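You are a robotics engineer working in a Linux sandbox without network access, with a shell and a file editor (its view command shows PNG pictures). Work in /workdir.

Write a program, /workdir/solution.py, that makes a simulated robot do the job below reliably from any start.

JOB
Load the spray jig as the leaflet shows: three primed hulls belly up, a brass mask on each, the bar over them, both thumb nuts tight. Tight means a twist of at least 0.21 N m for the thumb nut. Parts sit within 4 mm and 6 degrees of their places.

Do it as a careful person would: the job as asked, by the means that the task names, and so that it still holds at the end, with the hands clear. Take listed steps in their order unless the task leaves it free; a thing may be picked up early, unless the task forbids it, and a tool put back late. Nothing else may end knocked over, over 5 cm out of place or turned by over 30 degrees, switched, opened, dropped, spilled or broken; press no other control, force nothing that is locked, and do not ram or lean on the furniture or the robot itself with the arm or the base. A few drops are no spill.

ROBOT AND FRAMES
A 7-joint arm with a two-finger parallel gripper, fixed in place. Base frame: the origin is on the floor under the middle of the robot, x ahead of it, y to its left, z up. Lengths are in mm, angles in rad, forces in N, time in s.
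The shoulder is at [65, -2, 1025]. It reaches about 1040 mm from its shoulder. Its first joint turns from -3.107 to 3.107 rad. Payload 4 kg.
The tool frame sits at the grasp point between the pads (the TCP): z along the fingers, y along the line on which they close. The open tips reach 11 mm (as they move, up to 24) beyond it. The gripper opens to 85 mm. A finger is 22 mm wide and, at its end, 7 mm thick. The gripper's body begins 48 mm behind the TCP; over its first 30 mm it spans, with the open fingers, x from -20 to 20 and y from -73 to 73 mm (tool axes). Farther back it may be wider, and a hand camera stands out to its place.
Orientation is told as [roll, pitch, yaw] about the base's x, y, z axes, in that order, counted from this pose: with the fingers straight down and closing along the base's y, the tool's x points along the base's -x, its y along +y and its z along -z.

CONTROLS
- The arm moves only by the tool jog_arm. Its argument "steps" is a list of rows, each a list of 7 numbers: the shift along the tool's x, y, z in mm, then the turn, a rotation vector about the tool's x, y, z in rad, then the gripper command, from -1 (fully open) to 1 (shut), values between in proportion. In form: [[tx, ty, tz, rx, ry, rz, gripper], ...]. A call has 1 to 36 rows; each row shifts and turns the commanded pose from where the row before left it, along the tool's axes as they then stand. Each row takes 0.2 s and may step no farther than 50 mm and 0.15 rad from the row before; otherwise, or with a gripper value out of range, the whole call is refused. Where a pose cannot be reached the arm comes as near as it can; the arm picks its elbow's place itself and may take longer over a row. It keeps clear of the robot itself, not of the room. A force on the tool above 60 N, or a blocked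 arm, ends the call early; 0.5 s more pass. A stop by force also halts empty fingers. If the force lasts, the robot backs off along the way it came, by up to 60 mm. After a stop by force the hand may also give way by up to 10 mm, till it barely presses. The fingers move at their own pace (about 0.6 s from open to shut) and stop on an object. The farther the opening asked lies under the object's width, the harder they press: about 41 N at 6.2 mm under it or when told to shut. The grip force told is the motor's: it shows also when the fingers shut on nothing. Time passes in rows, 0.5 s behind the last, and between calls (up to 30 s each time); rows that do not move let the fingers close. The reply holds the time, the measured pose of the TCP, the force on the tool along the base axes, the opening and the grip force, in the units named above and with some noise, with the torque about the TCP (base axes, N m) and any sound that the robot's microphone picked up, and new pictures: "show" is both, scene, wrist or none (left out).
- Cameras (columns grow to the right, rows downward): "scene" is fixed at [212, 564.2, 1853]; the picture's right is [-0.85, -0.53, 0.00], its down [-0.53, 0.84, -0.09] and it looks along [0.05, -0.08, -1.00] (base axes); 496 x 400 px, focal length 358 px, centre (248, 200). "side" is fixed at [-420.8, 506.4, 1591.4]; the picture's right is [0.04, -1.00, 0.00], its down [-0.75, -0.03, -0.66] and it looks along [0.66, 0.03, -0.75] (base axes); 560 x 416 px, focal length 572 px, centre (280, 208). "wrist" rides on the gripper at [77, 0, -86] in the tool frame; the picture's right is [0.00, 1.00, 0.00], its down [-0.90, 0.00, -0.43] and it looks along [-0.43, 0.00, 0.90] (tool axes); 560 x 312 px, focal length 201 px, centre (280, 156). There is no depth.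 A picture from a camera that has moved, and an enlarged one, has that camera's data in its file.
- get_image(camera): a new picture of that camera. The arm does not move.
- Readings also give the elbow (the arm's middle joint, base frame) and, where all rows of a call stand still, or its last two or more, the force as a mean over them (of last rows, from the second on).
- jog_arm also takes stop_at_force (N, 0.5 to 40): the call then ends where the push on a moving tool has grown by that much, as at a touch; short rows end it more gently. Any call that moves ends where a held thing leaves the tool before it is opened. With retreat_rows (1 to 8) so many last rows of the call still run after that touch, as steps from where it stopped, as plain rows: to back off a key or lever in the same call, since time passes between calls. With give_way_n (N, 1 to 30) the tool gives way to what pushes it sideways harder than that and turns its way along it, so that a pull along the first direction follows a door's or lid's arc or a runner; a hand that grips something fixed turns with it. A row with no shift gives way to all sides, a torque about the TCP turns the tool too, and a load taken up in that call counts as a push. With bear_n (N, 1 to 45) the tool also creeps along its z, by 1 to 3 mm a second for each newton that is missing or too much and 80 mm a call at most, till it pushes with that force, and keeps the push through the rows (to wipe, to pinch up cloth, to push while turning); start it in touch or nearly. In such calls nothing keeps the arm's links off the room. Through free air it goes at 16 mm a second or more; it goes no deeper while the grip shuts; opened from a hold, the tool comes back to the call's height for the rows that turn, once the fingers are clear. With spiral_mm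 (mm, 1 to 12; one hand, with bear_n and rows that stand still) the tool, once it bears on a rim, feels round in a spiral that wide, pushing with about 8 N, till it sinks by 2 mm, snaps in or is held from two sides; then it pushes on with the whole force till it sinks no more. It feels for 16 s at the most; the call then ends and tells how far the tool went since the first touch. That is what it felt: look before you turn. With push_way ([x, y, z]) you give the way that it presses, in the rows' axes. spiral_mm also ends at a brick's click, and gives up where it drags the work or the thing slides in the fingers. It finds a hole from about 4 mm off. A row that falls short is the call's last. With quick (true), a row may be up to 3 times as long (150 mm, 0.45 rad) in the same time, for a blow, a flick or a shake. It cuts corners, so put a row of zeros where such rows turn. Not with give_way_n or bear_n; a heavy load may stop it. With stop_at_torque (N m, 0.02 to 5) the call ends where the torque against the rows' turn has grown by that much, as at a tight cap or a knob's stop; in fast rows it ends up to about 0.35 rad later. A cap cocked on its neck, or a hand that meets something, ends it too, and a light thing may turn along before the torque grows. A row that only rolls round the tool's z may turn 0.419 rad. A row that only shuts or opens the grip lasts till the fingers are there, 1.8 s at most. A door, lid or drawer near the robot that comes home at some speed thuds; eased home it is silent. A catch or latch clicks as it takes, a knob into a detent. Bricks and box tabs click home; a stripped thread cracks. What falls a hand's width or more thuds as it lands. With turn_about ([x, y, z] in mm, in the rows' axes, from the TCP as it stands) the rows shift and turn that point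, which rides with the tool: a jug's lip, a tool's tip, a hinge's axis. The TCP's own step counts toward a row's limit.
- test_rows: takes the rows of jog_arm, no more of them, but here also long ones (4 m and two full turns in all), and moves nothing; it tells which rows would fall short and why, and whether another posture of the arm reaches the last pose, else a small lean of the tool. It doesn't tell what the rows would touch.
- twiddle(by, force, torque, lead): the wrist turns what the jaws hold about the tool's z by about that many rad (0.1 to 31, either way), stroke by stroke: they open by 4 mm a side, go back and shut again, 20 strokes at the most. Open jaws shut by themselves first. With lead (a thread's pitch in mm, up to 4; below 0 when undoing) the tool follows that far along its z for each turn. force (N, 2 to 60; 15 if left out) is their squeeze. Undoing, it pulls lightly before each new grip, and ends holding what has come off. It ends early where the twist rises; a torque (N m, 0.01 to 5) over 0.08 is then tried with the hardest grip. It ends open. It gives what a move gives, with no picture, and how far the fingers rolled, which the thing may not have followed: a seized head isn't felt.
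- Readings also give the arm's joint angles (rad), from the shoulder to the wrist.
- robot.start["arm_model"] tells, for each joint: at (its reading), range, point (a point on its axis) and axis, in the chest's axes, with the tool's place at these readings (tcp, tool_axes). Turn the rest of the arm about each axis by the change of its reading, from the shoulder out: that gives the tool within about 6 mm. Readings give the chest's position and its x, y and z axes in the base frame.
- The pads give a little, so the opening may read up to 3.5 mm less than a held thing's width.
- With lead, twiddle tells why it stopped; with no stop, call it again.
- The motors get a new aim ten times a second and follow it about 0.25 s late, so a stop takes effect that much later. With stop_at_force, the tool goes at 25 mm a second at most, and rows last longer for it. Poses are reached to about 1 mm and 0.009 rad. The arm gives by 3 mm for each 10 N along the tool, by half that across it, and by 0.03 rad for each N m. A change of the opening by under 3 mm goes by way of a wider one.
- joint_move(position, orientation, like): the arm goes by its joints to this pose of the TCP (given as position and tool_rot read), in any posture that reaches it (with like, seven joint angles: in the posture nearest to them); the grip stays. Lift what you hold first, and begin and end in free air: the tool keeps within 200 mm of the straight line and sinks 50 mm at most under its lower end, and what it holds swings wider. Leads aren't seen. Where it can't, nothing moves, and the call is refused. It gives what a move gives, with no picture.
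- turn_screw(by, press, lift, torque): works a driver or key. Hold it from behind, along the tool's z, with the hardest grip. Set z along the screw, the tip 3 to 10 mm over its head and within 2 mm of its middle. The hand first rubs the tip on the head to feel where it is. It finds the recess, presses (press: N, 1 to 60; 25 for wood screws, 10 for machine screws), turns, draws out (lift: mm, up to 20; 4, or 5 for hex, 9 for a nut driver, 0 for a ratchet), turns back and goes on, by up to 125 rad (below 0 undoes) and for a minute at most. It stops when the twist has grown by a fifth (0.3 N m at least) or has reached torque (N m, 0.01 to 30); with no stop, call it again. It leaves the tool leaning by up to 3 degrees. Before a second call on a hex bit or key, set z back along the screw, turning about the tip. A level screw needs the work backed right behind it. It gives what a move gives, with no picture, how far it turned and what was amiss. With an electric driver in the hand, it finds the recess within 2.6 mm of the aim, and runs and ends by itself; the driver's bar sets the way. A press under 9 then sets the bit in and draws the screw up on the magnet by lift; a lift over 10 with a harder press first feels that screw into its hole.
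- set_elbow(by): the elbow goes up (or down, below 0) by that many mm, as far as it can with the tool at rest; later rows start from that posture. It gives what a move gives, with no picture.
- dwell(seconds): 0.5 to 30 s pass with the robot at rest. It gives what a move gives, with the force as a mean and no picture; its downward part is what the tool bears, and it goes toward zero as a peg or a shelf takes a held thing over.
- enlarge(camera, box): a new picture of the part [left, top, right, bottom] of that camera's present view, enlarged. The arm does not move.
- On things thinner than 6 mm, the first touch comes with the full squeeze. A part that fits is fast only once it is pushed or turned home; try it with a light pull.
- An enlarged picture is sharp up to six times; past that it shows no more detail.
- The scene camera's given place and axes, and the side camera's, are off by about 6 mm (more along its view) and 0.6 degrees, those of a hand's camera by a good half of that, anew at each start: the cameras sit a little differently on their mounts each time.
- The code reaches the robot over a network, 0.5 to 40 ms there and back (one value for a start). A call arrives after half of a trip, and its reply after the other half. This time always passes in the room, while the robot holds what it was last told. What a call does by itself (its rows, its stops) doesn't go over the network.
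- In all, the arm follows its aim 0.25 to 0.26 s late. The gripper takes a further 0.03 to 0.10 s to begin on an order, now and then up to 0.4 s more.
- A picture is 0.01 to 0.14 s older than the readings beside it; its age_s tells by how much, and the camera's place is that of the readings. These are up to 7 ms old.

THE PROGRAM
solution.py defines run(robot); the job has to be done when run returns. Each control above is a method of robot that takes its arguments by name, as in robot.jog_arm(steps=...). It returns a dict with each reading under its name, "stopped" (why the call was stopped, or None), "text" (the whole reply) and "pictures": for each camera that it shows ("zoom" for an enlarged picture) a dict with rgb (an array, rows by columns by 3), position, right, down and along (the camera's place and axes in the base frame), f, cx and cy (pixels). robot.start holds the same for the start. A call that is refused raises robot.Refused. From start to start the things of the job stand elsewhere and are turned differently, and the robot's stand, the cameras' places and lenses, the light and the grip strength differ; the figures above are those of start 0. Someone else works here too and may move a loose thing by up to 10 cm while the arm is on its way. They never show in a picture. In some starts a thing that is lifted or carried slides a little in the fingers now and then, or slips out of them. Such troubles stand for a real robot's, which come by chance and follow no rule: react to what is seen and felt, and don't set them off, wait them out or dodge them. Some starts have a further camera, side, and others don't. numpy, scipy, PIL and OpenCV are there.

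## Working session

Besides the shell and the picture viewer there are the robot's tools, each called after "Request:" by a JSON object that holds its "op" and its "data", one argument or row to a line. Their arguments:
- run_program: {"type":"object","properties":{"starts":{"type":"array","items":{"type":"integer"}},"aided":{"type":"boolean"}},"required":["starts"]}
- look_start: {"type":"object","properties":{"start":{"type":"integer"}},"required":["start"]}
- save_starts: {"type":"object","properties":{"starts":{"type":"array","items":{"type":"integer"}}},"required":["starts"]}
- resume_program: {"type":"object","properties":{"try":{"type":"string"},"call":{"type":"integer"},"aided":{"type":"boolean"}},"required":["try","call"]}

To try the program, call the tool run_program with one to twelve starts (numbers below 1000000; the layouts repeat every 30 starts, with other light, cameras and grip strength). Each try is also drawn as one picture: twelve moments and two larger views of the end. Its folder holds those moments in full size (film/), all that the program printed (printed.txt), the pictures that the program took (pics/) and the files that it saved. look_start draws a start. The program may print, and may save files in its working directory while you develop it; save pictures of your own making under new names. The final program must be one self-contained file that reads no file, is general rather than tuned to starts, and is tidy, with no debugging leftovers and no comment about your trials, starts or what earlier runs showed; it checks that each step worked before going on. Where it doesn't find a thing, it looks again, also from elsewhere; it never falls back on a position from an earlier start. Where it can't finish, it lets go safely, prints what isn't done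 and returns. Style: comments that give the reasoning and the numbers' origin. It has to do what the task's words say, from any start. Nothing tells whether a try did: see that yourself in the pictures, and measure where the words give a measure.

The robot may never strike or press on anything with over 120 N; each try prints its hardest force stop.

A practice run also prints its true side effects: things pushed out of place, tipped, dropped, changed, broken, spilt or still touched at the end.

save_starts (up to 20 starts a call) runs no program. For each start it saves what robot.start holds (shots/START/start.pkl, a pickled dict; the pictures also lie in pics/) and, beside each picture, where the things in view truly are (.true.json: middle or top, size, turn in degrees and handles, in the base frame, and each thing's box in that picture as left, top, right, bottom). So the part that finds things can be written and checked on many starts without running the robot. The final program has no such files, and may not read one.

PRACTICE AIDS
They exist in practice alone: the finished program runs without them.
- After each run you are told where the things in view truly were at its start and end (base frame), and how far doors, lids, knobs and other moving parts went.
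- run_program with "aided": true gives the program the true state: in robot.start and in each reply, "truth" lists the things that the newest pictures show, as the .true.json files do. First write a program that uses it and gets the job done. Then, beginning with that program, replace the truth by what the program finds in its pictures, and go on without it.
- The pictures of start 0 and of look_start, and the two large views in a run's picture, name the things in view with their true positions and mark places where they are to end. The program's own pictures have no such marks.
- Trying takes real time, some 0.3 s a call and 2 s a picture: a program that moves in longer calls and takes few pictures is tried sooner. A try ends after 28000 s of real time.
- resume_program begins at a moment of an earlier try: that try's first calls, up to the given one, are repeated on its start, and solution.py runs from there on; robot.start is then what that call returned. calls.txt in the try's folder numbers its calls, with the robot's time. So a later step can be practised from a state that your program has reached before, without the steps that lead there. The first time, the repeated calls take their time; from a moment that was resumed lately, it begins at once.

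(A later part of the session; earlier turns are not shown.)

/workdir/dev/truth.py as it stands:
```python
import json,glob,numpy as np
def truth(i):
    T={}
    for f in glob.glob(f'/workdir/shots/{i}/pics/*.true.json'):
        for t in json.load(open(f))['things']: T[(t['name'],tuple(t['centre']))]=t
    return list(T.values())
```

```bash
cd /workdir; cat > dev/a_geom.py <<'E'
"""Load the spray jig: three hulls, three masks, the clamp bar, two thumb nuts.

The fixed cameras only say roughly where the jig is. Everything exact comes from
the wrist camera, which is first calibrated on the jig: outlines of simple solid
models are fitted to the edges in its pictures. Each part is measured where it
lies, again in the fingers just above its seat, and once more after release.

Units: mm, rad, N. A pose is a 4 x 4 matrix in the base frame. The jig's frame
lies on the bench under the middle of its plate, x toward the leaflet.
"""
import itertools

import cv2
import numpy as np
from scipy.ndimage import gaussian_filter1d, map_coordinates
from scipy.optimize import least_squares
from scipy.spatial import ConvexHull, cKDTree
from scipy.spatial.transform import Rotation


class Trouble(Exception):
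    """A step did not work; the text says what was seen or felt."""


# ---------------------------------------------------------------- poses

def pose(x=0.0, y=0.0, z=0.0, yaw=0.0):
    c, s = np.cos(yaw), np.sin(yaw)
    return np.array([[c, -s, 0, x], [s, c, 0, y], [0, 0, 1, z], [0, 0, 0, 1.0]])


def motion(change):
    """The pose of a shift (first three numbers) and a rotation vector."""
    out = pose(*change[:3])
    out[:3, :3] = Rotation.from_rotvec(change[3:6]).as_matrix()
    return out


def change_between(a, b):
    """Shift and rotation vector that lead from pose a to pose b, in a's axes."""
    step = inverse(a) @ b
    return np.r_[step[:3, 3], Rotation.from_matrix(step[:3, :3]).as_rotvec()]


def inverse(frame):
    return np.linalg.inv(frame)


def carry(frame, points):
    return np.asarray(points, float) @ frame[:3, :3].T + frame[:3, 3]


def raised(frame, height):
    return pose(z=height) @ frame


def heading(frame):
    return np.arctan2(frame[1, 0], frame[0, 0])


def tilt(frame):
    return np.arccos(np.clip(frame[2, 2], -1, 1))


def apart(a, b):
    """Level distance between two poses."""
    return np.linalg.norm(a[:2, 3] - b[:2, 3])


def wrap(angle, period=2 * np.pi):
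    return (angle + period / 2) % period - period / 2


def unit(angle):
    return np.array([np.cos(angle), np.sin(angle), 0.0])


FINGERS_DOWN = np.diag([1.0, -1.0, -1.0, 1.0])


def hand_pose(point, yaw, lean=0.0):
    """Fingers down, camera on the side `yaw`; a lean points the fingers that way."""
    return pose(*point, yaw) @ FINGERS_DOWN @ motion([0, 0, 0, 0, lean, 0])


# ---------------------------------------------------------------- models
# All sizes were measured with the wrist camera, by fitting these same outlines
# to enlarged pictures from several sides; the jig's heights also by touch.

def box(x0, x1, y0, y1, z0, z1):
    return np.array(list(itertools.product((x0, x1), (y0, y1), (z0, z1))), float)


def ring(x, y, radius, z):
    angles = np.linspace(0, 2 * np.pi, 24, endpoint=False)
    return np.c_[x + radius * np.cos(angles), y + radius * np.sin(angles), np.full(24, z)]


def post(x, y, radius, z0, z1, chamfer=0.0):
    return np.r_[ring(x, y, radius, z0), ring(x, y, radius, z1 - chamfer),
                 ring(x, y, radius - chamfer, z1)]


def prism(profile, half_width):
    return np.array([(x, y, z) for x, z in profile for y in (-half_width, half_width)], float)


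class Shape:
    """A thing as convex solids, and the edges by which it is measured.

    `tone` names the picture measure that falls across the solids' outline; only
    the outline above `lowest` is used, as shadows blur the foot of some things.
    `marks` are flat outlines (corners, tone, +1 if the tone is higher inside).
    """

    def __init__(self, solids, tone=None, lowest=-1.0, marks=()):
        self.solids, self.tone, self.lowest, self.marks = solids, tone, lowest, marks
        self.corners = np.concatenate(solids)
        self.size = np.ptp(self.corners, axis=0)
        self.skin = np.concatenate([self._skin(solid) for solid in solids])

    def _skin(self, solid):
        """Points that cover a solid's faces, closely enough to judge clearance."""
        spacing = max(3.0, self.size.max() / 60)
        points = []
        for a, b, c in solid[ConvexHull(solid).simplices]:
            u, v = np.meshgrid(*(np.linspace(0, 1, int(np.linalg.norm(e - a) / spacing) + 2)
                                 for e in (b, c)))
            keep = u + v <= 1.001
            points.append(a + np.outer(u[keep], b - a) + np.outer(v[keep], c - a))
        points = np.concatenate(points)
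        return points[np.unique(np.round(points / spacing * 1.5), axis=0, return_index=True)[1]]


PLATE_TOP, PAD_TOP, POST_TOP, STUD_TOP = 12.0, 17.0, 33.0, 53.4
PAD_YS, STUD_YS = (-66.0, 0.0, 66.0), (-116.0, 116.0)
JIG = Shape(
    [box(-62.2, 62.2, -131.2, 131.2, 0, PLATE_TOP), box(-12, 12, -155, 155, 0, 4)]
    + [post(0, y, 9, PLATE_TOP, POST_TOP) for y in STUD_YS]
    + [post(0, y, 4, POST_TOP, STUD_TOP, 1) for y in STUD_YS],
    tone="not green", lowest=PLATE_TOP - 0.1,
    # A pad's white face ends at the foot of its chamfer.
    marks=[(box(-43.1, 43.1, y - 12.5, y + 12.5, 16.4, 16.4), "light", 1) for y in PAD_YS])

# The hull lies belly up, its nose toward +x. The two screw holes in its belly
# tell the nose from the tail.
BELLY = 14.0
HULL_HOLES = np.array([[25.4, 0, BELLY], [-43.7, 0, BELLY]])
HULL = Shape([prism([(-49, 0), (48.7, 0), (47.2, 9.8), (32, 18.1), (-34, 18.1), (-47.8, 12.1)], 20.3)],
             tone="warm")

MASK = Shape([box(-53.4, 53.4, -13.4, 13.4, 13, 14.7), box(-53.4, -51.6, -13.4, 13.4, 0, 14.7),
              box(51.6, 53.4, -13.4, 13.4, 0, 14.7), box(-13, 13, -13.3, 13.3, 14.7, 20),
              post(0, 0, 5.8, 20, 43.3, 2)], tone="warm")

# The bar's sides are nearly black, so it is measured by its top face alone.
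BAR = Shape([box(-131, 131, -13, 13, 0, 10)],
            marks=[(box(-131, 131, -13, 13, 10, 10), "blue", 1)]
            + [(ring(x, 0, 7.0, 10), "blue", -1) for x in PAD_YS]
            + [(ring(x, 0, 4.55, 10), "blue", -1) for x in STUD_YS])

NUT = Shape([post(0, 0, 8.8, 0, 7.5), post(0, 0, 13.9, 7.5, 18, 0.5)], tone="red",
            marks=[(ring(0, 0, 4.2, 18), "light", -1)])

# The leaflet's frame lies at the middle of its foot; it leans away from the jig.
LEAFLET = Shape([prism([(0, 0), (170, 265), (193, 0)], 210)], tone="not green")

SHAPES = {"hull": HULL, "mask": MASK, "bar": BAR, "nut": NUT}


def tip_reach(opening):
    """How far the fingertips stand beyond the TCP.

    They swing on 57 mm links, which gives the stated 11 mm open and 24 mm shut.
    """
    return np.sqrt(57.15 ** 2 - (opening / 2 - 5.4) ** 2) - 32.5


def hand_solids(opening):
    """What the hand hides from its camera, in the tool frame, a little too large."""
    tip, half = tip_reach(opening), opening / 2
    solids = [box(-22, 22, -50, 50, -70, -48)]
    for side in (-1, 1):
        finger = np.r_[box(-12, 12, half - 0.7, half + 8.5, tip + 1, tip + 1),
                       box(-12, 12, half - 0.7, half + 15, tip - 38, tip - 38)]
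        links = np.r_[box(-18, 18, half, half + 26, tip - 35, tip - 50),
                      box(-20, 20, 5, 75, -60, -60)]
        solids += [finger * [1, side, 1], links * [1, side, 1]]
    return solids


def hand_balls(opening):
    """The hand, camera and wrist as balls (x, y, z, radius) in the tool frame."""
    tip, half = tip_reach(opening), opening / 2
    balls = [(77, 0, -92, 32), (45, 0, -115, 28), (0, 0, -90, 42), (0, 0, -130, 45),
             (0, 0, -180, 52), (0, 0, -230, 56), (0, 0, -290, 70)]
    for side in (-1, 1):
        for x, back in itertools.product((-8, -2.7, 2.7, 8), (3, 9, 16, 23, 30)):
            balls.append((x, side * (half + 3.5 + back / 12), tip - back, 3.5 + back / 12))
        balls += [(0, side * (half + 11), tip - 46, 15), (0, side * (half / 2 + 30), -45, 20),
                  (0, side * 48, -68, 24)]
    return np.array(balls, float)


E
cat > dev/b_vision.py <<'E'
# ---------------------------------------------------------------- pictures

BENCH_GREEN = np.array([0.77, 1.0, 0.85])  # the bench's red : green : blue in neutral light

# Hue (degrees) and saturation ranges after white balance. Typical values: bench
# 140 / 0.23, primer 40 / 0.4, brass 43 / 0.68, bar 218 / 0.75, nut 3 / 0.7. The
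# next station's orange slides, at hue 24, fall between the classes.
COLOURS = {"bench": (100, 180, 0.10, 0.50), "hull": (30, 58, 0.26, 0.58),
           "mask": (33, 60, 0.56, 1.01), "bar": (205, 235, 0.42, 1.01),
           "nut": (-20, 14, 0.45, 1.01)}

# The least fall of a tone, per pixel, that counts as an edge; it is above the grain.
LEAST_EDGE = {"not green": 0.004, "warm": 0.007, "red": 0.015, "blue": 4.0, "light": 3.0}


class Camera:
    """A camera's departures from its given data: mount error and colour cast."""

    def __init__(self):
        self.mount = np.zeros(6)
        self.gains = np.ones(3, np.float32)

    def balance(self, rgb):
        """Set the white balance from the bench, the one large green thing in view."""
        hue, sat, value = cv2.split(cv2.cvtColor(rgb.astype(np.float32) / 255, cv2.COLOR_RGB2HSV))
        green = (hue > 90) & (hue < 180) & (sat > 0.13) & (sat < 0.4) & (value > 0.3) & (value < 0.97)
        if green.mean() > 0.03:
            seen = np.median(rgb[green], axis=0)
            self.gains = (BENCH_GREEN * seen[1] / seen).astype(np.float32)


class View:
    """One picture with its camera; `hand` is (tool pose, opening) for the wrist camera."""

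    def __init__(self, picture, camera, hand=None):
        self.camera = camera
        self.rgb = picture["rgb"].astype(np.float32) * camera.gains
        self.given = pose(*picture["position"])
        axes = np.array([picture["right"], picture["down"], picture["along"]], float).T
        self.given[:3, :3] = Rotation.from_matrix(axes).as_matrix()
        self.f = picture["f"]
        # The given centre counts from the picture's corner, arrays from a pixel's middle.
        self.centre = np.array([picture["cx"], picture["cy"]]) - 0.5
        self.hsv = cv2.cvtColor(cv2.GaussianBlur(self.rgb, (0, 0), 0.6) / 255, cv2.COLOR_RGB2HSV)
        self.tones = {}
        self.hand = hand
        self.clear = np.ones(self.rgb.shape[:2], bool)
        if hand is not None:
            self.clear = ~self.cover([carry(hand[0], s) for s in hand_solids(hand[1])])

    def frame(self, mount=None):
        return self.given @ motion(self.camera.mount if mount is None else mount)

    def project(self, points, mount=None):
        local = carry(inverse(self.frame(mount)), points)
        return self.f * local[..., :2] / np.maximum(local[..., 2:], 1.0) + self.centre

    def scale(self, point):
        """Pixels per mm at a point."""
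        return self.f / max(carry(inverse(self.frame()), point)[2], 1.0)

    def cover(self, solids):
        """The pixels that these solids (base frame) would fill."""
        image = np.zeros(self.rgb.shape[:2], np.uint8)
        for solid in solids:
            corners = np.clip(self.project(solid), -2e4, 2e4).astype(np.float32)
            cv2.fillConvexPoly(image, np.round(cv2.convexHull(corners) * 4).astype(np.int32), 1, shift=2)
        return image > 0

    def sample(self, image, pixels, outside=0.0):
        return map_coordinates(image.astype(np.float32), [pixels[..., 1], pixels[..., 0]],
                               order=1, cval=outside)

    def colour(self, name):
        low, high, least, most = COLOURS[name]
        hue, sat, value = cv2.split(self.hsv)
        return ((hue - low) % 360 < high - low) & (sat > least) & (sat < most) & (value > 0.1)

    def tone(self, name):
        """A measure that tells a thing from its background.

        Ratios of colours are used where they will do, as shadows leave them alone.
        """
        if name not in self.tones:
            r, g, b = cv2.split(self.rgb)
            total = r + g + b + 20
            self.tones[name] = {"not green": ((r + b) / 2 - g) / total, "warm": (r - b) / total,
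                                "red": (r - g) / total, "blue": b - r, "light": total / 3}[name]
        return self.tones[name]


# ---------------------------------------------------------------- fitting outlines

def trace(view, corners, frame, spacing):
    """Points along a convex solid's outline (its own axes) and outward normals (picture)."""
    pixels = view.project(carry(frame, corners))
    order = cv2.convexHull(pixels.astype(np.float32), returnPoints=False)[:, 0]
    order = np.r_[order, order[0]]
    sides = np.diff(pixels[order], axis=0)
    lengths = np.linalg.norm(sides, axis=1) + 1e-9
    ends = np.r_[0, np.cumsum(lengths)]
    along = np.arange(spacing / 2, ends[-1], max(spacing, ends[-1] / 1500))
    side = np.searchsorted(ends, along) - 1
    share = ((along - ends[side]) / lengths[side])[:, None]
    points = corners[order[side]] * (1 - share) + corners[order[side + 1]] * share
    normals = sides[side][:, ::-1] * [1, -1] / lengths[side, None]
    outward = np.sign(((pixels[order[side]] - pixels.mean(0)) * normals).sum(1))
    return points, normals * outward[:, None]


def visible_edges(view, shape, frame):
    """The shape's edges that this view should show: (points, normals, tone, sign)."""
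    spacing = np.clip(1.5 * view.scale(frame[:3, 3]), 2.5, 7.0)
    solids = [carry(frame, solid) for solid in shape.solids]
    edges = []
    if shape.tone:
        for k, solid in enumerate(shape.solids):
            points, normals = trace(view, solid, frame, spacing)
            beside = view.project(carry(frame, points)) + 1.5 * normals
            covered = view.sample(view.cover(solids[:k] + solids[k + 1:]), beside) > 0.2
            keep = ~covered & (points[:, 2] > shape.lowest)
            edges.append((points[keep], normals[keep], shape.tone, 1))
    for corners, tone, sign in shape.marks:
        edges.append((*trace(view, corners, frame, spacing), tone, sign))
    shown = []
    for points, normals, tone, sign in edges:
        pixels = view.project(carry(frame, points))
        keep = np.all([view.sample(view.clear, pixels + k * normals) > 0.99 for k in (-3, 0, 3)], axis=0)
        if keep.any():
            shown.append((points[keep], normals[keep], tone, sign))
    return shown


def find_edges(view, pixels, normals, tone, sign, reach):
    """How far along each normal the tone falls most steeply, and whether it does."""
    offsets = np.arange(-reach - 2, reach + 2.01, 0.5)
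    line = pixels[:, None] + normals[:, None] * offsets[:, None]
    across = (normals[:, ::-1] * [1, -1])[:, None]
    profile = np.mean([map_coordinates(view.tone(tone), (line + k * across).T[::-1], order=1,
                                       mode="nearest").T for k in (-1, 0, 1)], axis=0)
    fall = -2 * sign * gaussian_filter1d(profile, 1.6, axis=1, order=1)
    fall *= view.sample(view.clear, line) > 0.99
    peaks = (fall[:, 1:-1] >= fall[:, :-2]) & (fall[:, 1:-1] >= fall[:, 2:])
    nearness = np.exp(-0.5 * (offsets[1:-1] / (reach + 0.5)) ** 2)
    best = np.argmax(fall[:, 1:-1] * peaks * nearness, axis=1) + 1
    rows = np.arange(len(best))
    before, peak, after = fall[rows, best - 1], fall[rows, best], fall[rows, best + 1]
    between = np.clip((before - after) / np.minimum(before - 2 * peak + after, -1e-9), -1, 1)
    return offsets[best] + 0.25 * between, peaks[rows, best - 1] & (peak > LEAST_EDGE[tone])


ON_A_LEVEL, ANY_WAY = (0, 1, 5), (0, 1, 2, 3, 4, 5)


def fit(views, shape, frame, free=ON_A_LEVEL, reaches=(8, 4, 2, 1, 1), calibrate=False):
    """Move a shape until its edges lie on the pictures' edges.

    `free` lists the shifts and turns allowed (base axes, or the columns of a 6 x n
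    matrix), `reaches` how far (mm) each round looks for an edge. With `calibrate`
    the camera's mount is found too. Returns the pose and the share of its edges
    that were found within 0.7 mm, or one pixel if that is more.
    """
    ways = np.eye(6)[:, list(free)] if np.ndim(free) == 1 else free
    count, camera = ways.shape[1], views[0].camera
    units = np.array([1, 1, 1, 0.01, 0.01, 0.01])  # 0.01 rad moves an edge about as far as 1 mm
    agreement = 0.0

    def moved(x):
        centre = pose(*frame[:3, 3])
        return centre @ motion(ways @ x[:count] * units) @ inverse(centre) @ frame

    def mount(x):
        return camera.mount + (x[count:] * units if calibrate else 0)

    for reach in reaches:
        matches, expected = [], 0
        for view in views:
            scale = view.scale(frame[:3, 3])
            found = []
            for points, normals, tone, sign in visible_edges(view, shape, frame):
                pixels = view.project(carry(frame, points))
                offsets, good = find_edges(view, pixels, normals, tone, sign, max(2.0, reach * scale))
                found.append(np.c_[points, normals, pixels + normals * offsets[:, None]][good])
                expected += len(points)
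            if found:
                matches.append((view, np.concatenate(found), max(0.7 * scale, 1.0)))
        if sum(len(m[1]) for m in matches) < 12:
            return frame, 0.0

        def misses(x):
            each = [((view.project(carry(moved(x), m[:, :3]), mount(x)) - m[:, 5:]) * m[:, 3:5]).sum(1)
                    / slack for view, m, slack in matches]
            return np.concatenate(each + [0.05 * x])  # what the edges leave open stays put

        result = least_squares(misses, np.zeros(count + 6 * calibrate), loss="cauchy",
                               f_scale=0.5 * reach, max_nfev=8)
        frame, camera.mount = moved(result.x), mount(result.x)
        agreement = np.sum(np.abs(result.fun[:-len(result.x)]) < 1) / expected
    return frame, agreement


# ---------------------------------------------------------------- finding things roughly

class Plan:
    """A square grid on a level plane, to redraw pictures as seen from straight above."""

    def __init__(self, frame, half_x, half_y, cell):
        self.frame, self.cell = frame, cell
        x, y = np.meshgrid(np.arange(-half_x, half_x, cell), np.arange(-half_y, half_y, cell))
        self.points = carry(frame, np.stack([x, y, 0 * x], axis=-1))

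    def draw(self, view, image, height=0.0):
        return view.sample(image * view.clear, view.project(self.points + [0, 0, height]))

    def mean_over(self, image, yaw, boxes, without=()):
        """At each cell, the image's mean over these (y, length, width) boxes, turned by yaw."""
        span = max(np.hypot(length / 2, abs(y) + width / 2) for y, length, width in boxes)
        steps = np.arange(-int(span / self.cell) - 1, int(span / self.cell) + 2) * self.cell
        x, y = np.meshgrid(steps, steps)
        u, v = x * np.cos(yaw) + y * np.sin(yaw), y * np.cos(yaw) - x * np.sin(yaw)
        kernel = np.zeros(x.shape, np.float32)
        for value, group in ((1, boxes), (0, without)):
            for middle, length, width in group:
                kernel[(abs(u) <= length / 2) & (abs(v - middle) <= width / 2)] = value
        return cv2.filter2D(image, -1, kernel / kernel.sum(), borderType=cv2.BORDER_CONSTANT)

    def peaks(self, scores, yaws, least, spacing):
        """The best (score, pose) pairs of a stack of score maps, one map per yaw."""
        best, which, found = np.max(scores, axis=0), np.argmax(scores, axis=0), []
        while best.max() > least and len(found) < 8:
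            cell = np.unravel_index(best.argmax(), best.shape)
            point = self.points[cell]
            found.append((best[cell], pose(*point, heading(self.frame) + yaws[which[cell]])))
            best[np.linalg.norm(self.points - point, axis=-1) < spacing] = -1
        return found


def spot_jig(view, bench_z):
    """(score, pose) of the likeliest grey plate with three white pads on green, or None."""
    plan = Plan(pose(400, 300, bench_z), 700, 800, 4.0)
    green = plan.draw(view, view.colour("bench"), PLATE_TOP)
    grey = plan.draw(view, (view.hsv[..., 1] < 0.2) & ~view.colour("bench"), PLATE_TOP)
    light = plan.draw(view, np.log(view.tone("light")), PAD_TOP)
    yaws, scores = np.radians(np.arange(0, 180, 4)), []
    for yaw in yaws:
        plate = plan.mean_over(grey, yaw, [(0, 116, 254)])
        around = plan.mean_over(green, yaw, [(0, 164, 302)], [(0, 134, 272)])
        # A pad is about 0.35 lighter, in log units, than the sprayed plate around it.
        pad = (plan.mean_over(light, yaw, [(0, 80, 20)])
               - plan.mean_over(light, yaw, [(0, 104, 60)], [(0, 90, 30)]))
        pads = []
        for y in PAD_YS:
            dx, dy = np.array([-np.sin(yaw), np.cos(yaw)]) * y / plan.cell
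            pads.append(cv2.warpAffine(pad, np.array([[1, 0, -dx], [0, 1, -dy]]), pad.shape[::-1]))
        scores.append(plate * around * np.clip(np.min(pads, axis=0) / 0.3, 0, 1.2))
    found = plan.peaks(scores, yaws, 0.3, 1e4)
    if not found:
        return None
    score, frame = found[0]
    if frame[:2, 0] @ frame[:2, 3] < 0:  # the leaflet stands on the side away from the robot
        frame = frame @ pose(yaw=np.pi)
    return score, frame


def spot_parts(view, kind, plan):
    """Rough poses of patches that have this part's colour and footprint."""
    length, width, _ = SHAPES[kind].size
    patch = plan.draw(view, view.colour(kind), 12.0)  # the coloured faces are 10 to 18 mm up
    if patch.sum() * plan.cell ** 2 < 0.3 * length * width:
        return []
    yaws = [0.0] if kind == "nut" else np.radians(np.arange(0, 180, 3 if kind == "bar" else 7.5))
    scores = [plan.mean_over(patch, yaw, [(0, length - 6, width - 6)])
              - 0.8 * plan.mean_over(patch, yaw, [(0, length + 22, width + 22)], [(0, length + 4, width + 4)])
              for yaw in yaws]
    return [frame for _, frame in plan.peaks(scores, yaws, 0.4, max(width, 0.3 * length))]


def colour_share(view, kind, frame):
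    """How much of a part's picture has its colour, and how much of it is in view."""
    shape = SHAPES[kind]
    inside = view.cover([carry(frame, solid) for solid in shape.solids]) & view.clear
    shown = view.sample(view.clear, view.project(carry(frame, shape.skin))).mean()
    return (view.colour(kind)[inside].mean() if inside.any() else 0.0), shown


def nose_evidence(view, frame):
    """How much darker the belly is at the screw holes than it would be end for end."""
    def darkness(frame):
        total = 0.0
        for x, y, z in HULL_HOLES:
            hole, around = (view.sample(view.tone("light"), view.project(carry(frame, points)), np.nan)
                            for points in (np.r_[ring(x, y, 0.8, z), ring(x, y, 1.6, z)], ring(x, y, 4.0, z)))
            if not np.isnan(np.r_[hole, around]).any():
                total += 1 - np.percentile(hole, 30) / np.median(around)
        return total
    return darkness(frame) - darkness(frame @ pose(yaw=np.pi))


E
cat > dev/lib.py <<'E'
exec(open('/workdir/dev/a_geom.py').read()+open('/workdir/dev/b_vision.py').read())
import pickle,json,glob,sys,time
def overlay(v,items,sc=1,hand=True,text=''):
    im=cv2.resize(np.clip(v.rgb[...,::-1],0,255).astype(np.uint8),None,fx=sc,fy=sc,interpolation=cv2.INTER_CUBIC if sc>=1 else cv2.INTER_AREA)
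    def poly(P,c):
        h=cv2.convexHull(np.clip((v.project(P)+.5)*sc-.5,-1e4,1e4).astype(np.float32)); cv2.polylines(im,[(h*16).astype(np.int32)],True,c,1,cv2.LINE_AA,4)
    for sh,T in items:
        for P in list(sh.solids)+[m[0] for m in sh.marks]: poly(carry(T,P),(255,0,255))
    if hand and v.hand is not None:
        for P in hand_solids(v.hand[1]): poly(carry(v.hand[0],P),(255,255,0))
    cv2.putText(im,text,(3,14),0,0.5,(0,255,255),1)
    return im
def sheet(ims,cols,name='/workdir/tmp/a.png'):
    H=max(i.shape[0] for i in ims);W=max(i.shape[1] for i in ims)
    M=np.zeros(((len(ims)+cols-1)//cols*H,cols*W,3),np.uint8)
    for k,i in enumerate(ims): M[k//cols*H:k//cols*H+i.shape[0],k%cols*W:k%cols*W+i.shape[1]]=i
    cv2.imwrite(name,M)
def pp(T): return f"({T[0,3]:.1f},{T[1,3]:.1f},{T[2,3]:.1f} yaw {np.degrees(heading(T)):.1f} tilt {np.degrees(tilt(T)):.1f})"
E
cat > tmp/sj.py <<'E'
import sys; sys.path.insert(0,'dev')
from lib import *
from truth import truth
out={}
for i in range(30):
    s=pickle.load(open(f'shots/{i}/start.pkl','rb')); o=[]; best=None
    for cam in ('scene','side'):
        c=Camera(); c.balance(s['pictures'][cam]['rgb']); v=View(s['pictures'][cam],c); r=spot_jig(v,740)
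        o.append('none' if r is None else f"{r[0]:.2f} {r[1][0,3]:.0f},{r[1][1,3]:.0f},{np.degrees(heading(r[1])):.0f}")
        if r and (best is None or r[0]>best[0]): best=r
    ex=''
    if best:
        J=best[1]; out[i]=J; ex=f"studD {[int(np.linalg.norm(carry(J,[0,y,0])[:2]-[60,0])-5) for y in STUD_YS]}"
        for t in truth(i):
            if 'leaflet' in t['name']: ex+=f" leaf {carry(inverse(J),t['centre'])[:2].round()}"
    print(i,o,ex)
pickle.dump(out,open('tmp/jigs.pkl','wb'))
E
time python3 tmp/sj.py
```

```text
0 ['1.09 332,500,44', '1.11 312,508,44'] studD [534, 610]
1 ['0.85 628,128,0', '1.09 628,132,0'] studD [563, 614]
2 ['1.00 556,172,44', '1.15 564,192,44'] studD [589, 500] leaf [209.  -3.]
3 ['1.14 412,452,44', '1.14 432,468,44'] studD [588, 618]
4 ['1.12 308,432,44', '1.12 320,428,44'] studD [479, 537]
5 ['1.07 440,396,44', '1.09 420,396,48'] studD [543, 542]
6 ['0.32 -56,912,160', '1.10 464,432,48'] studD [599, 595] leaf [181. -13.]
7 ['0.93 396,500,44', '0.94 392,496,44'] studD [578, 626]
8 ['1.08 392,500,44', '1.06 388,500,44'] studD [581, 630] leaf [213.   7.]
9 ['1.14 436,412,44', '1.14 420,392,44'] studD [557, 571]
10 ['1.11 344,384,44', '1.09 336,412,44'] studD [467, 504]
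11 ['1.11 444,504,44', '1.11 464,508,44'] studD [621, 656]
12 ['1.12 628,188,44', '1.09 636,180,44'] studD [651, 552]
13 ['1.08 424,400,44', '1.08 424,412,44'] studD [540, 555]
14 ['1.04 584,84,0', '1.04 572,68,0'] studD [519, 555] leaf [202. -14.]
15 ['0.33 488,460,48', '1.10 492,464,48'] studD [641, 637]
16 ['1.15 412,392,44', '1.13 424,404,44'] studD [526, 542]
17 ['1.02 424,416,44', '1.02 420,392,44'] studD [550, 569]
18 ['0.34 808,224,-44', '1.05 460,504,44'] studD [633, 663]
19 ['1.11 344,528,44', '1.11 356,540,44'] studD [569, 639]
20 ['1.14 420,332,44', '1.14 424,324,44'] studD [500, 491] leaf [219.  22.]
21 ['1.15 424,468,44', '1.15 424,460,44'] studD [577, 607]
22 ['0.99 572,252,48', '1.01 580,256,44'] studD [619, 550] leaf [200.  22.]
23 ['1.12 332,464,44', '1.10 348,468,48'] studD [513, 574]
24 ['0.32 784,60,-44', '1.12 500,396,44'] studD [602, 594] leaf [210.   7.]
25 ['1.14 312,516,44', '1.14 316,496,44'] studD [540, 618] leaf [203. -18.]
26 ['1.14 400,424,44', '1.14 388,420,48'] studD [536, 564]
27 ['1.11 356,468,44', '1.10 336,472,44'] studD [533, 587]
28 ['0.34 736,200,-44', '1.13 320,428,44'] studD [479, 537] leaf [214.   7.]
29 ['1.10 492,460,44', '1.08 492,464,44'] studD [631, 642]
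real	3m31.402s
user	3m14.094s
sys	0m13.572s
```

```bash
cd /workdir; cat > dev/c_arm.py <<'E'
# ---------------------------------------------------------------- the arm

FULL_OPENING = 85.0


def hand_angles(frame):
    """A hand pose's yaw, as in hand_pose, and what is left of its turn (tool axes)."""
    yaw = np.arctan2(frame[0, 1], -frame[1, 1])
    return yaw, change_between(hand_pose(frame[:3, 3], yaw), frame)[3:]


class Arm:
    """Moves in base-frame poses.

    Rows add to the robot's commanded pose, which the sticky joints follow only to
    about 1 mm, so that pose is kept here as `aim`, apart from the measured `pose`.
    """

    def __init__(self, robot):
        self.robot = robot
        self.note(robot.start)
        self.aim = self.pose.copy()
        self.grip = 1 - 2 * min(self.width, FULL_OPENING) / FULL_OPENING
        model = robot.start["arm_model"]
        joints = np.array(model["point"])
        self.base = joints[0] + robot.start["chest position"]
        self.base[2] += joints[1, 2] - joints[0, 2]
        self.span = np.linalg.norm(joints[3] - joints[1]) + np.linalg.norm(joints[5] - joints[3])
        self.hand_length = np.linalg.norm(model["tcp"] - joints[5])

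    def note(self, reply):
        self.reply = reply
        self.pose = pose(*reply["position"])
        self.pose[:3, :3] = Rotation.from_euler("xyz", reply["tool_rot"]).as_matrix() * [-1, 1, -1]
        self.width = reply["width"]
        self.roll = reply["joint angles"][6]
        return reply

    def bearing(self, frame):
        return np.arctan2(*(frame[:2, 3] - self.base[:2])[::-1])

    def distance(self, frame):
        return np.linalg.norm(frame[:2, 3] - self.base[:2])

    def spare_reach(self, frame):
        """How much farther the wrist could go than this hand pose needs."""
        return self.span - np.linalg.norm(frame[:3, 3] - self.hand_length * frame[:3, 2] - self.base)

    def roll_at(self, frame):
        """The last joint's angle at a hand pose: it makes up the yaw the shoulder doesn't give."""
        return wrap(self.roll + hand_angles(frame)[0] - self.bearing(frame)
                    - hand_angles(self.aim)[0] + self.bearing(self.aim))

    def path(self, goals, step):
        """Poses one row apart through these goals, turning the way the last joint allows."""
        poses, roll = [self.aim], self.roll
        for goal in goals:
            start = poses[-1]
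            (yaw0, lean0), (yaw1, lean1) = hand_angles(start), hand_angles(goal)
            swing = wrap(self.bearing(goal) - self.bearing(start))
            turn = wrap(yaw1 - yaw0)
            if abs(roll + turn - swing) > np.pi and abs(turn) > 0.3:
                turn -= np.copysign(2 * np.pi, roll + turn - swing)
            roll += turn - swing
            shift = goal[:3, 3] - start[:3, 3]
            # 0.14 rad keeps under the 0.15 that a row may turn.
            count = int(max(np.linalg.norm(shift) / step,
                            (abs(turn) + np.linalg.norm(lean1 - lean0)) / 0.14)) + 1
            for share in np.arange(1, count + 1) / count:
                poses.append(hand_pose(start[:3, 3] + share * shift, yaw0 + share * turn)
                             @ motion(np.r_[0, 0, 0, lean0 + share * (lean1 - lean0)]))
        return poses

    def rows(self, poses):
        return [[*map(float, change_between(a, b)), float(self.grip)] for a, b in zip(poses, poses[1:])]

    def can_follow(self, poses):
        """Ask the robot whether it reaches every pose; a long path is thinned to 36 rows."""
        picks = np.unique(np.linspace(0, len(poses) - 1, 37).round().astype(int))
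        try:
            reply = self.robot.test_rows(steps=self.rows([poses[k] for k in picks]))
        except self.robot.Refused:
            return False
        return not reply.get("would fall short")

    def follow(self, poses, **options):
        """Run a path. Returns why the robot stopped, or None if it arrived."""
        for first in range(0, len(poses) - 1, 36):
            part = poses[first:first + 37]
            stopped = self.note(self.robot.jog_arm(steps=self.rows(part), **options))["stopped"]
            self.aim = part[-1]
            miss = change_between(self.aim, self.pose)
            if stopped:
                # The command now lies on the path, as far along as the tool got.
                fine = [a @ motion(share * change_between(a, b))
                        for a, b in zip(part, part[1:]) for share in np.linspace(0, 1, 21)]
                self.aim = min(fine, key=lambda p: np.linalg.norm(
                    change_between(p, self.pose) * [1, 1, 1, 100, 100, 100]))
                miss = change_between(self.aim, self.pose)
            if np.linalg.norm(miss[:3]) > 5 or np.linalg.norm(miss[3:]) > 0.03:
                self.aim = self.pose.copy()
                return stopped or "the arm fell short"
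            if stopped:
                return stopped
        return None

    def move(self, goal, step=35.0, **options):
        return self.follow(self.path([goal], step), **options)

    def shift(self, vector, step=35.0, **options):
        return self.move(pose(*vector) @ self.aim, step, **options)

    def open_to(self, opening):
        """Set the fingers' opening; 0 shuts them with the full squeeze."""
        self.grip = 1 - 2 * opening / FULL_OPENING
        self.note(self.robot.jog_arm(steps=[[0, 0, 0, 0, 0, 0, float(self.grip)]]))


E
cat > dev/d_job.py <<'E'
# ---------------------------------------------------------------- the job

USUAL_BENCH_HEIGHT = 740.0  # only where the first fit begins; calibration measures it


class Job:
    def __init__(self, robot):
        self.robot, self.arm = robot, Arm(robot)
        self.cameras = {name: Camera() for name in robot.start["pictures"]}
        self.wrist = self.cameras["wrist"]
        self.jig = self.leaflet = None

    # ------------------------------------------------------------ looking

    def look(self, at=None, margin=12.0, balance=False):
        """A wrist picture, enlarged around the points `at` if they are given."""
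        hand = (self.arm.pose, self.arm.width)
        if at is None:
            picture = self.robot.get_image(camera="wrist")["pictures"]["wrist"]
            if balance:
                self.wrist.balance(picture["rgb"])
            return View(picture, self.wrist, hand)
        start = self.robot.start["pictures"]["wrist"]
        whole = View(start, self.wrist)
        whole.given = self.arm.pose @ inverse(self.start_pose) @ whole.given
        pixels = whole.project(at)
        size = np.array(start["rgb"].shape[1::-1], float)
        border = margin * whole.scale(np.mean(at, axis=0))
        low, high = np.clip([pixels.min(0) - border, pixels.max(0) + border], 0, size)
        # Past six times an enlargement shows nothing new.
        half = size / 2 * max(np.max((high - low) / size), 1 / 5.5)
        middle = np.clip((low + high) / 2, half, size - half)
        if half[0] > 0.45 * size[0]:
            return self.look()
        window = [int(round(v)) for v in np.r_[middle - half, middle + half]]
        return View(self.robot.enlarge(camera="wrist", box=window)["pictures"]["zoom"], self.wrist, hand)

    def over_jig(self, x, y, z, yaw=0.0, lean=0.0):
        return hand_pose(carry(self.jig, [x, y, z]), heading(self.jig) + yaw, lean)

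    def find_jig(self):
        self.start_pose = self.arm.pose
        pictures = self.robot.start["pictures"]
        for name in ("side", "scene"):
            if name in pictures:
                self.cameras[name].balance(pictures[name]["rgb"])
                found = spot_jig(View(pictures[name], self.cameras[name]), USUAL_BENCH_HEIGHT)
                if found and found[0] > 0.6:
                    self.jig = found[1]
                    return

    def calibrate(self):
        arm = self.arm
        arm.open_to(FULL_OPENING)
        print(arm.move(self.over_jig(-60, 0, 300, 0, 0.3)), arm.reply["joint angles"])
        arm.note(self.robot.set_elbow(by=200)); print(arm.reply["text"])
        view = self.look(balance=True)
        self.jig, agreement = fit([view], JIG, spot_jig(view, USUAL_BENCH_HEIGHT)[1], reaches=(12, 6, 3, 2))
        print("jig", pp(self.jig), agreement)
        for y in (300, -280):
            print(arm.move(self.over_jig(-30, y, 240, 0, 0.3)), arm.reply["joint angles"])
            self.look()
        views = []
        for place in ((0, -60, 85, -1.7), (-25, 0, 125, 0), (0, 60, 85, 1.7), (-10, 0, 95, 0, 0.65), (-30, 0, 80, 0)):
            print(arm.move(self.over_jig(*place)), arm.reply["joint angles"], arm.roll_at(self.over_jig(0,0,100,0)))
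            views.append(self.look(carry(self.jig, JIG.solids[0])))
        self.jig, agreement = fit(views, JIG, self.jig, (0, 1, 2, 5), (10, 5, 2.5, 1, 1, 1), calibrate=True)
        print("jig", pp(self.jig), agreement, self.wrist.mount * [1, 1, 1, 1000, 1000, 1000])
        arm.open_to(0)
        arm.move(self.over_jig(0, 0, 55))
        arm.move(self.over_jig(0, 0, 30), 2, stop_at_force=3)
        arm.note(self.robot.dwell(seconds=0.5))
        print("touch", arm.pose[2, 3] - tip_reach(0) - PAD_TOP, arm.reply["ft_force"])
        arm.move(self.over_jig(0, 0, 100))


def run(robot):
    job = Job(robot)
    job.find_jig()
    job.calibrate()
E
cat > dev/z_dev.py <<'E'


# ======== development logging
import pickle, time, traceback
def pp(T): return f"({T[0,3]:.1f},{T[1,3]:.1f},{T[2,3]:.1f} yaw {np.degrees(heading(T)):.1f} tilt {np.degrees(tilt(T)):.1f})"
class Logged:
    def __init__(s, r): s._r = r; s.start = r.start; s.Refused = r.Refused; s.calls = []
    def __getattr__(s, name):
        def call(**k):
            try: out = getattr(s._r, name)(**k)
            except s.Refused as e:
                s.calls.append((name, k, ('refused', str(e)))); raise
            rec = dict(out); rec['pictures'] = {n: {a: b for a, b in p.items() if a != 'rgb'} for n, p in out.get('pictures', {}).items()}
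            s.calls.append((name, k, rec)); return out
        return call
_run = run
def run(robot):
    r = Logged(robot); t = time.process_time()
    try: _run(r)
    except Exception: traceback.print_exc(); print(traceback.format_exc())
    finally:
        pickle.dump((robot.start, r.calls), open('log.pkl', 'wb')); print('cpu', round(time.process_time() - t))
E
cat > dev/build.sh <<'E'
cd /workdir
if [ "$1" = final ]; then cat dev/a_geom.py dev/b_vision.py dev/c_arm.py dev/d_job.py > solution.py
else cat dev/a_geom.py dev/b_vision.py dev/c_arm.py dev/d_job.py $1 dev/z_dev.py > solution.py; fi
python3 -c "import ast;ast.parse(open('solution.py').read())"
E
sh dev/build.sh
```

```text
(no output)
```

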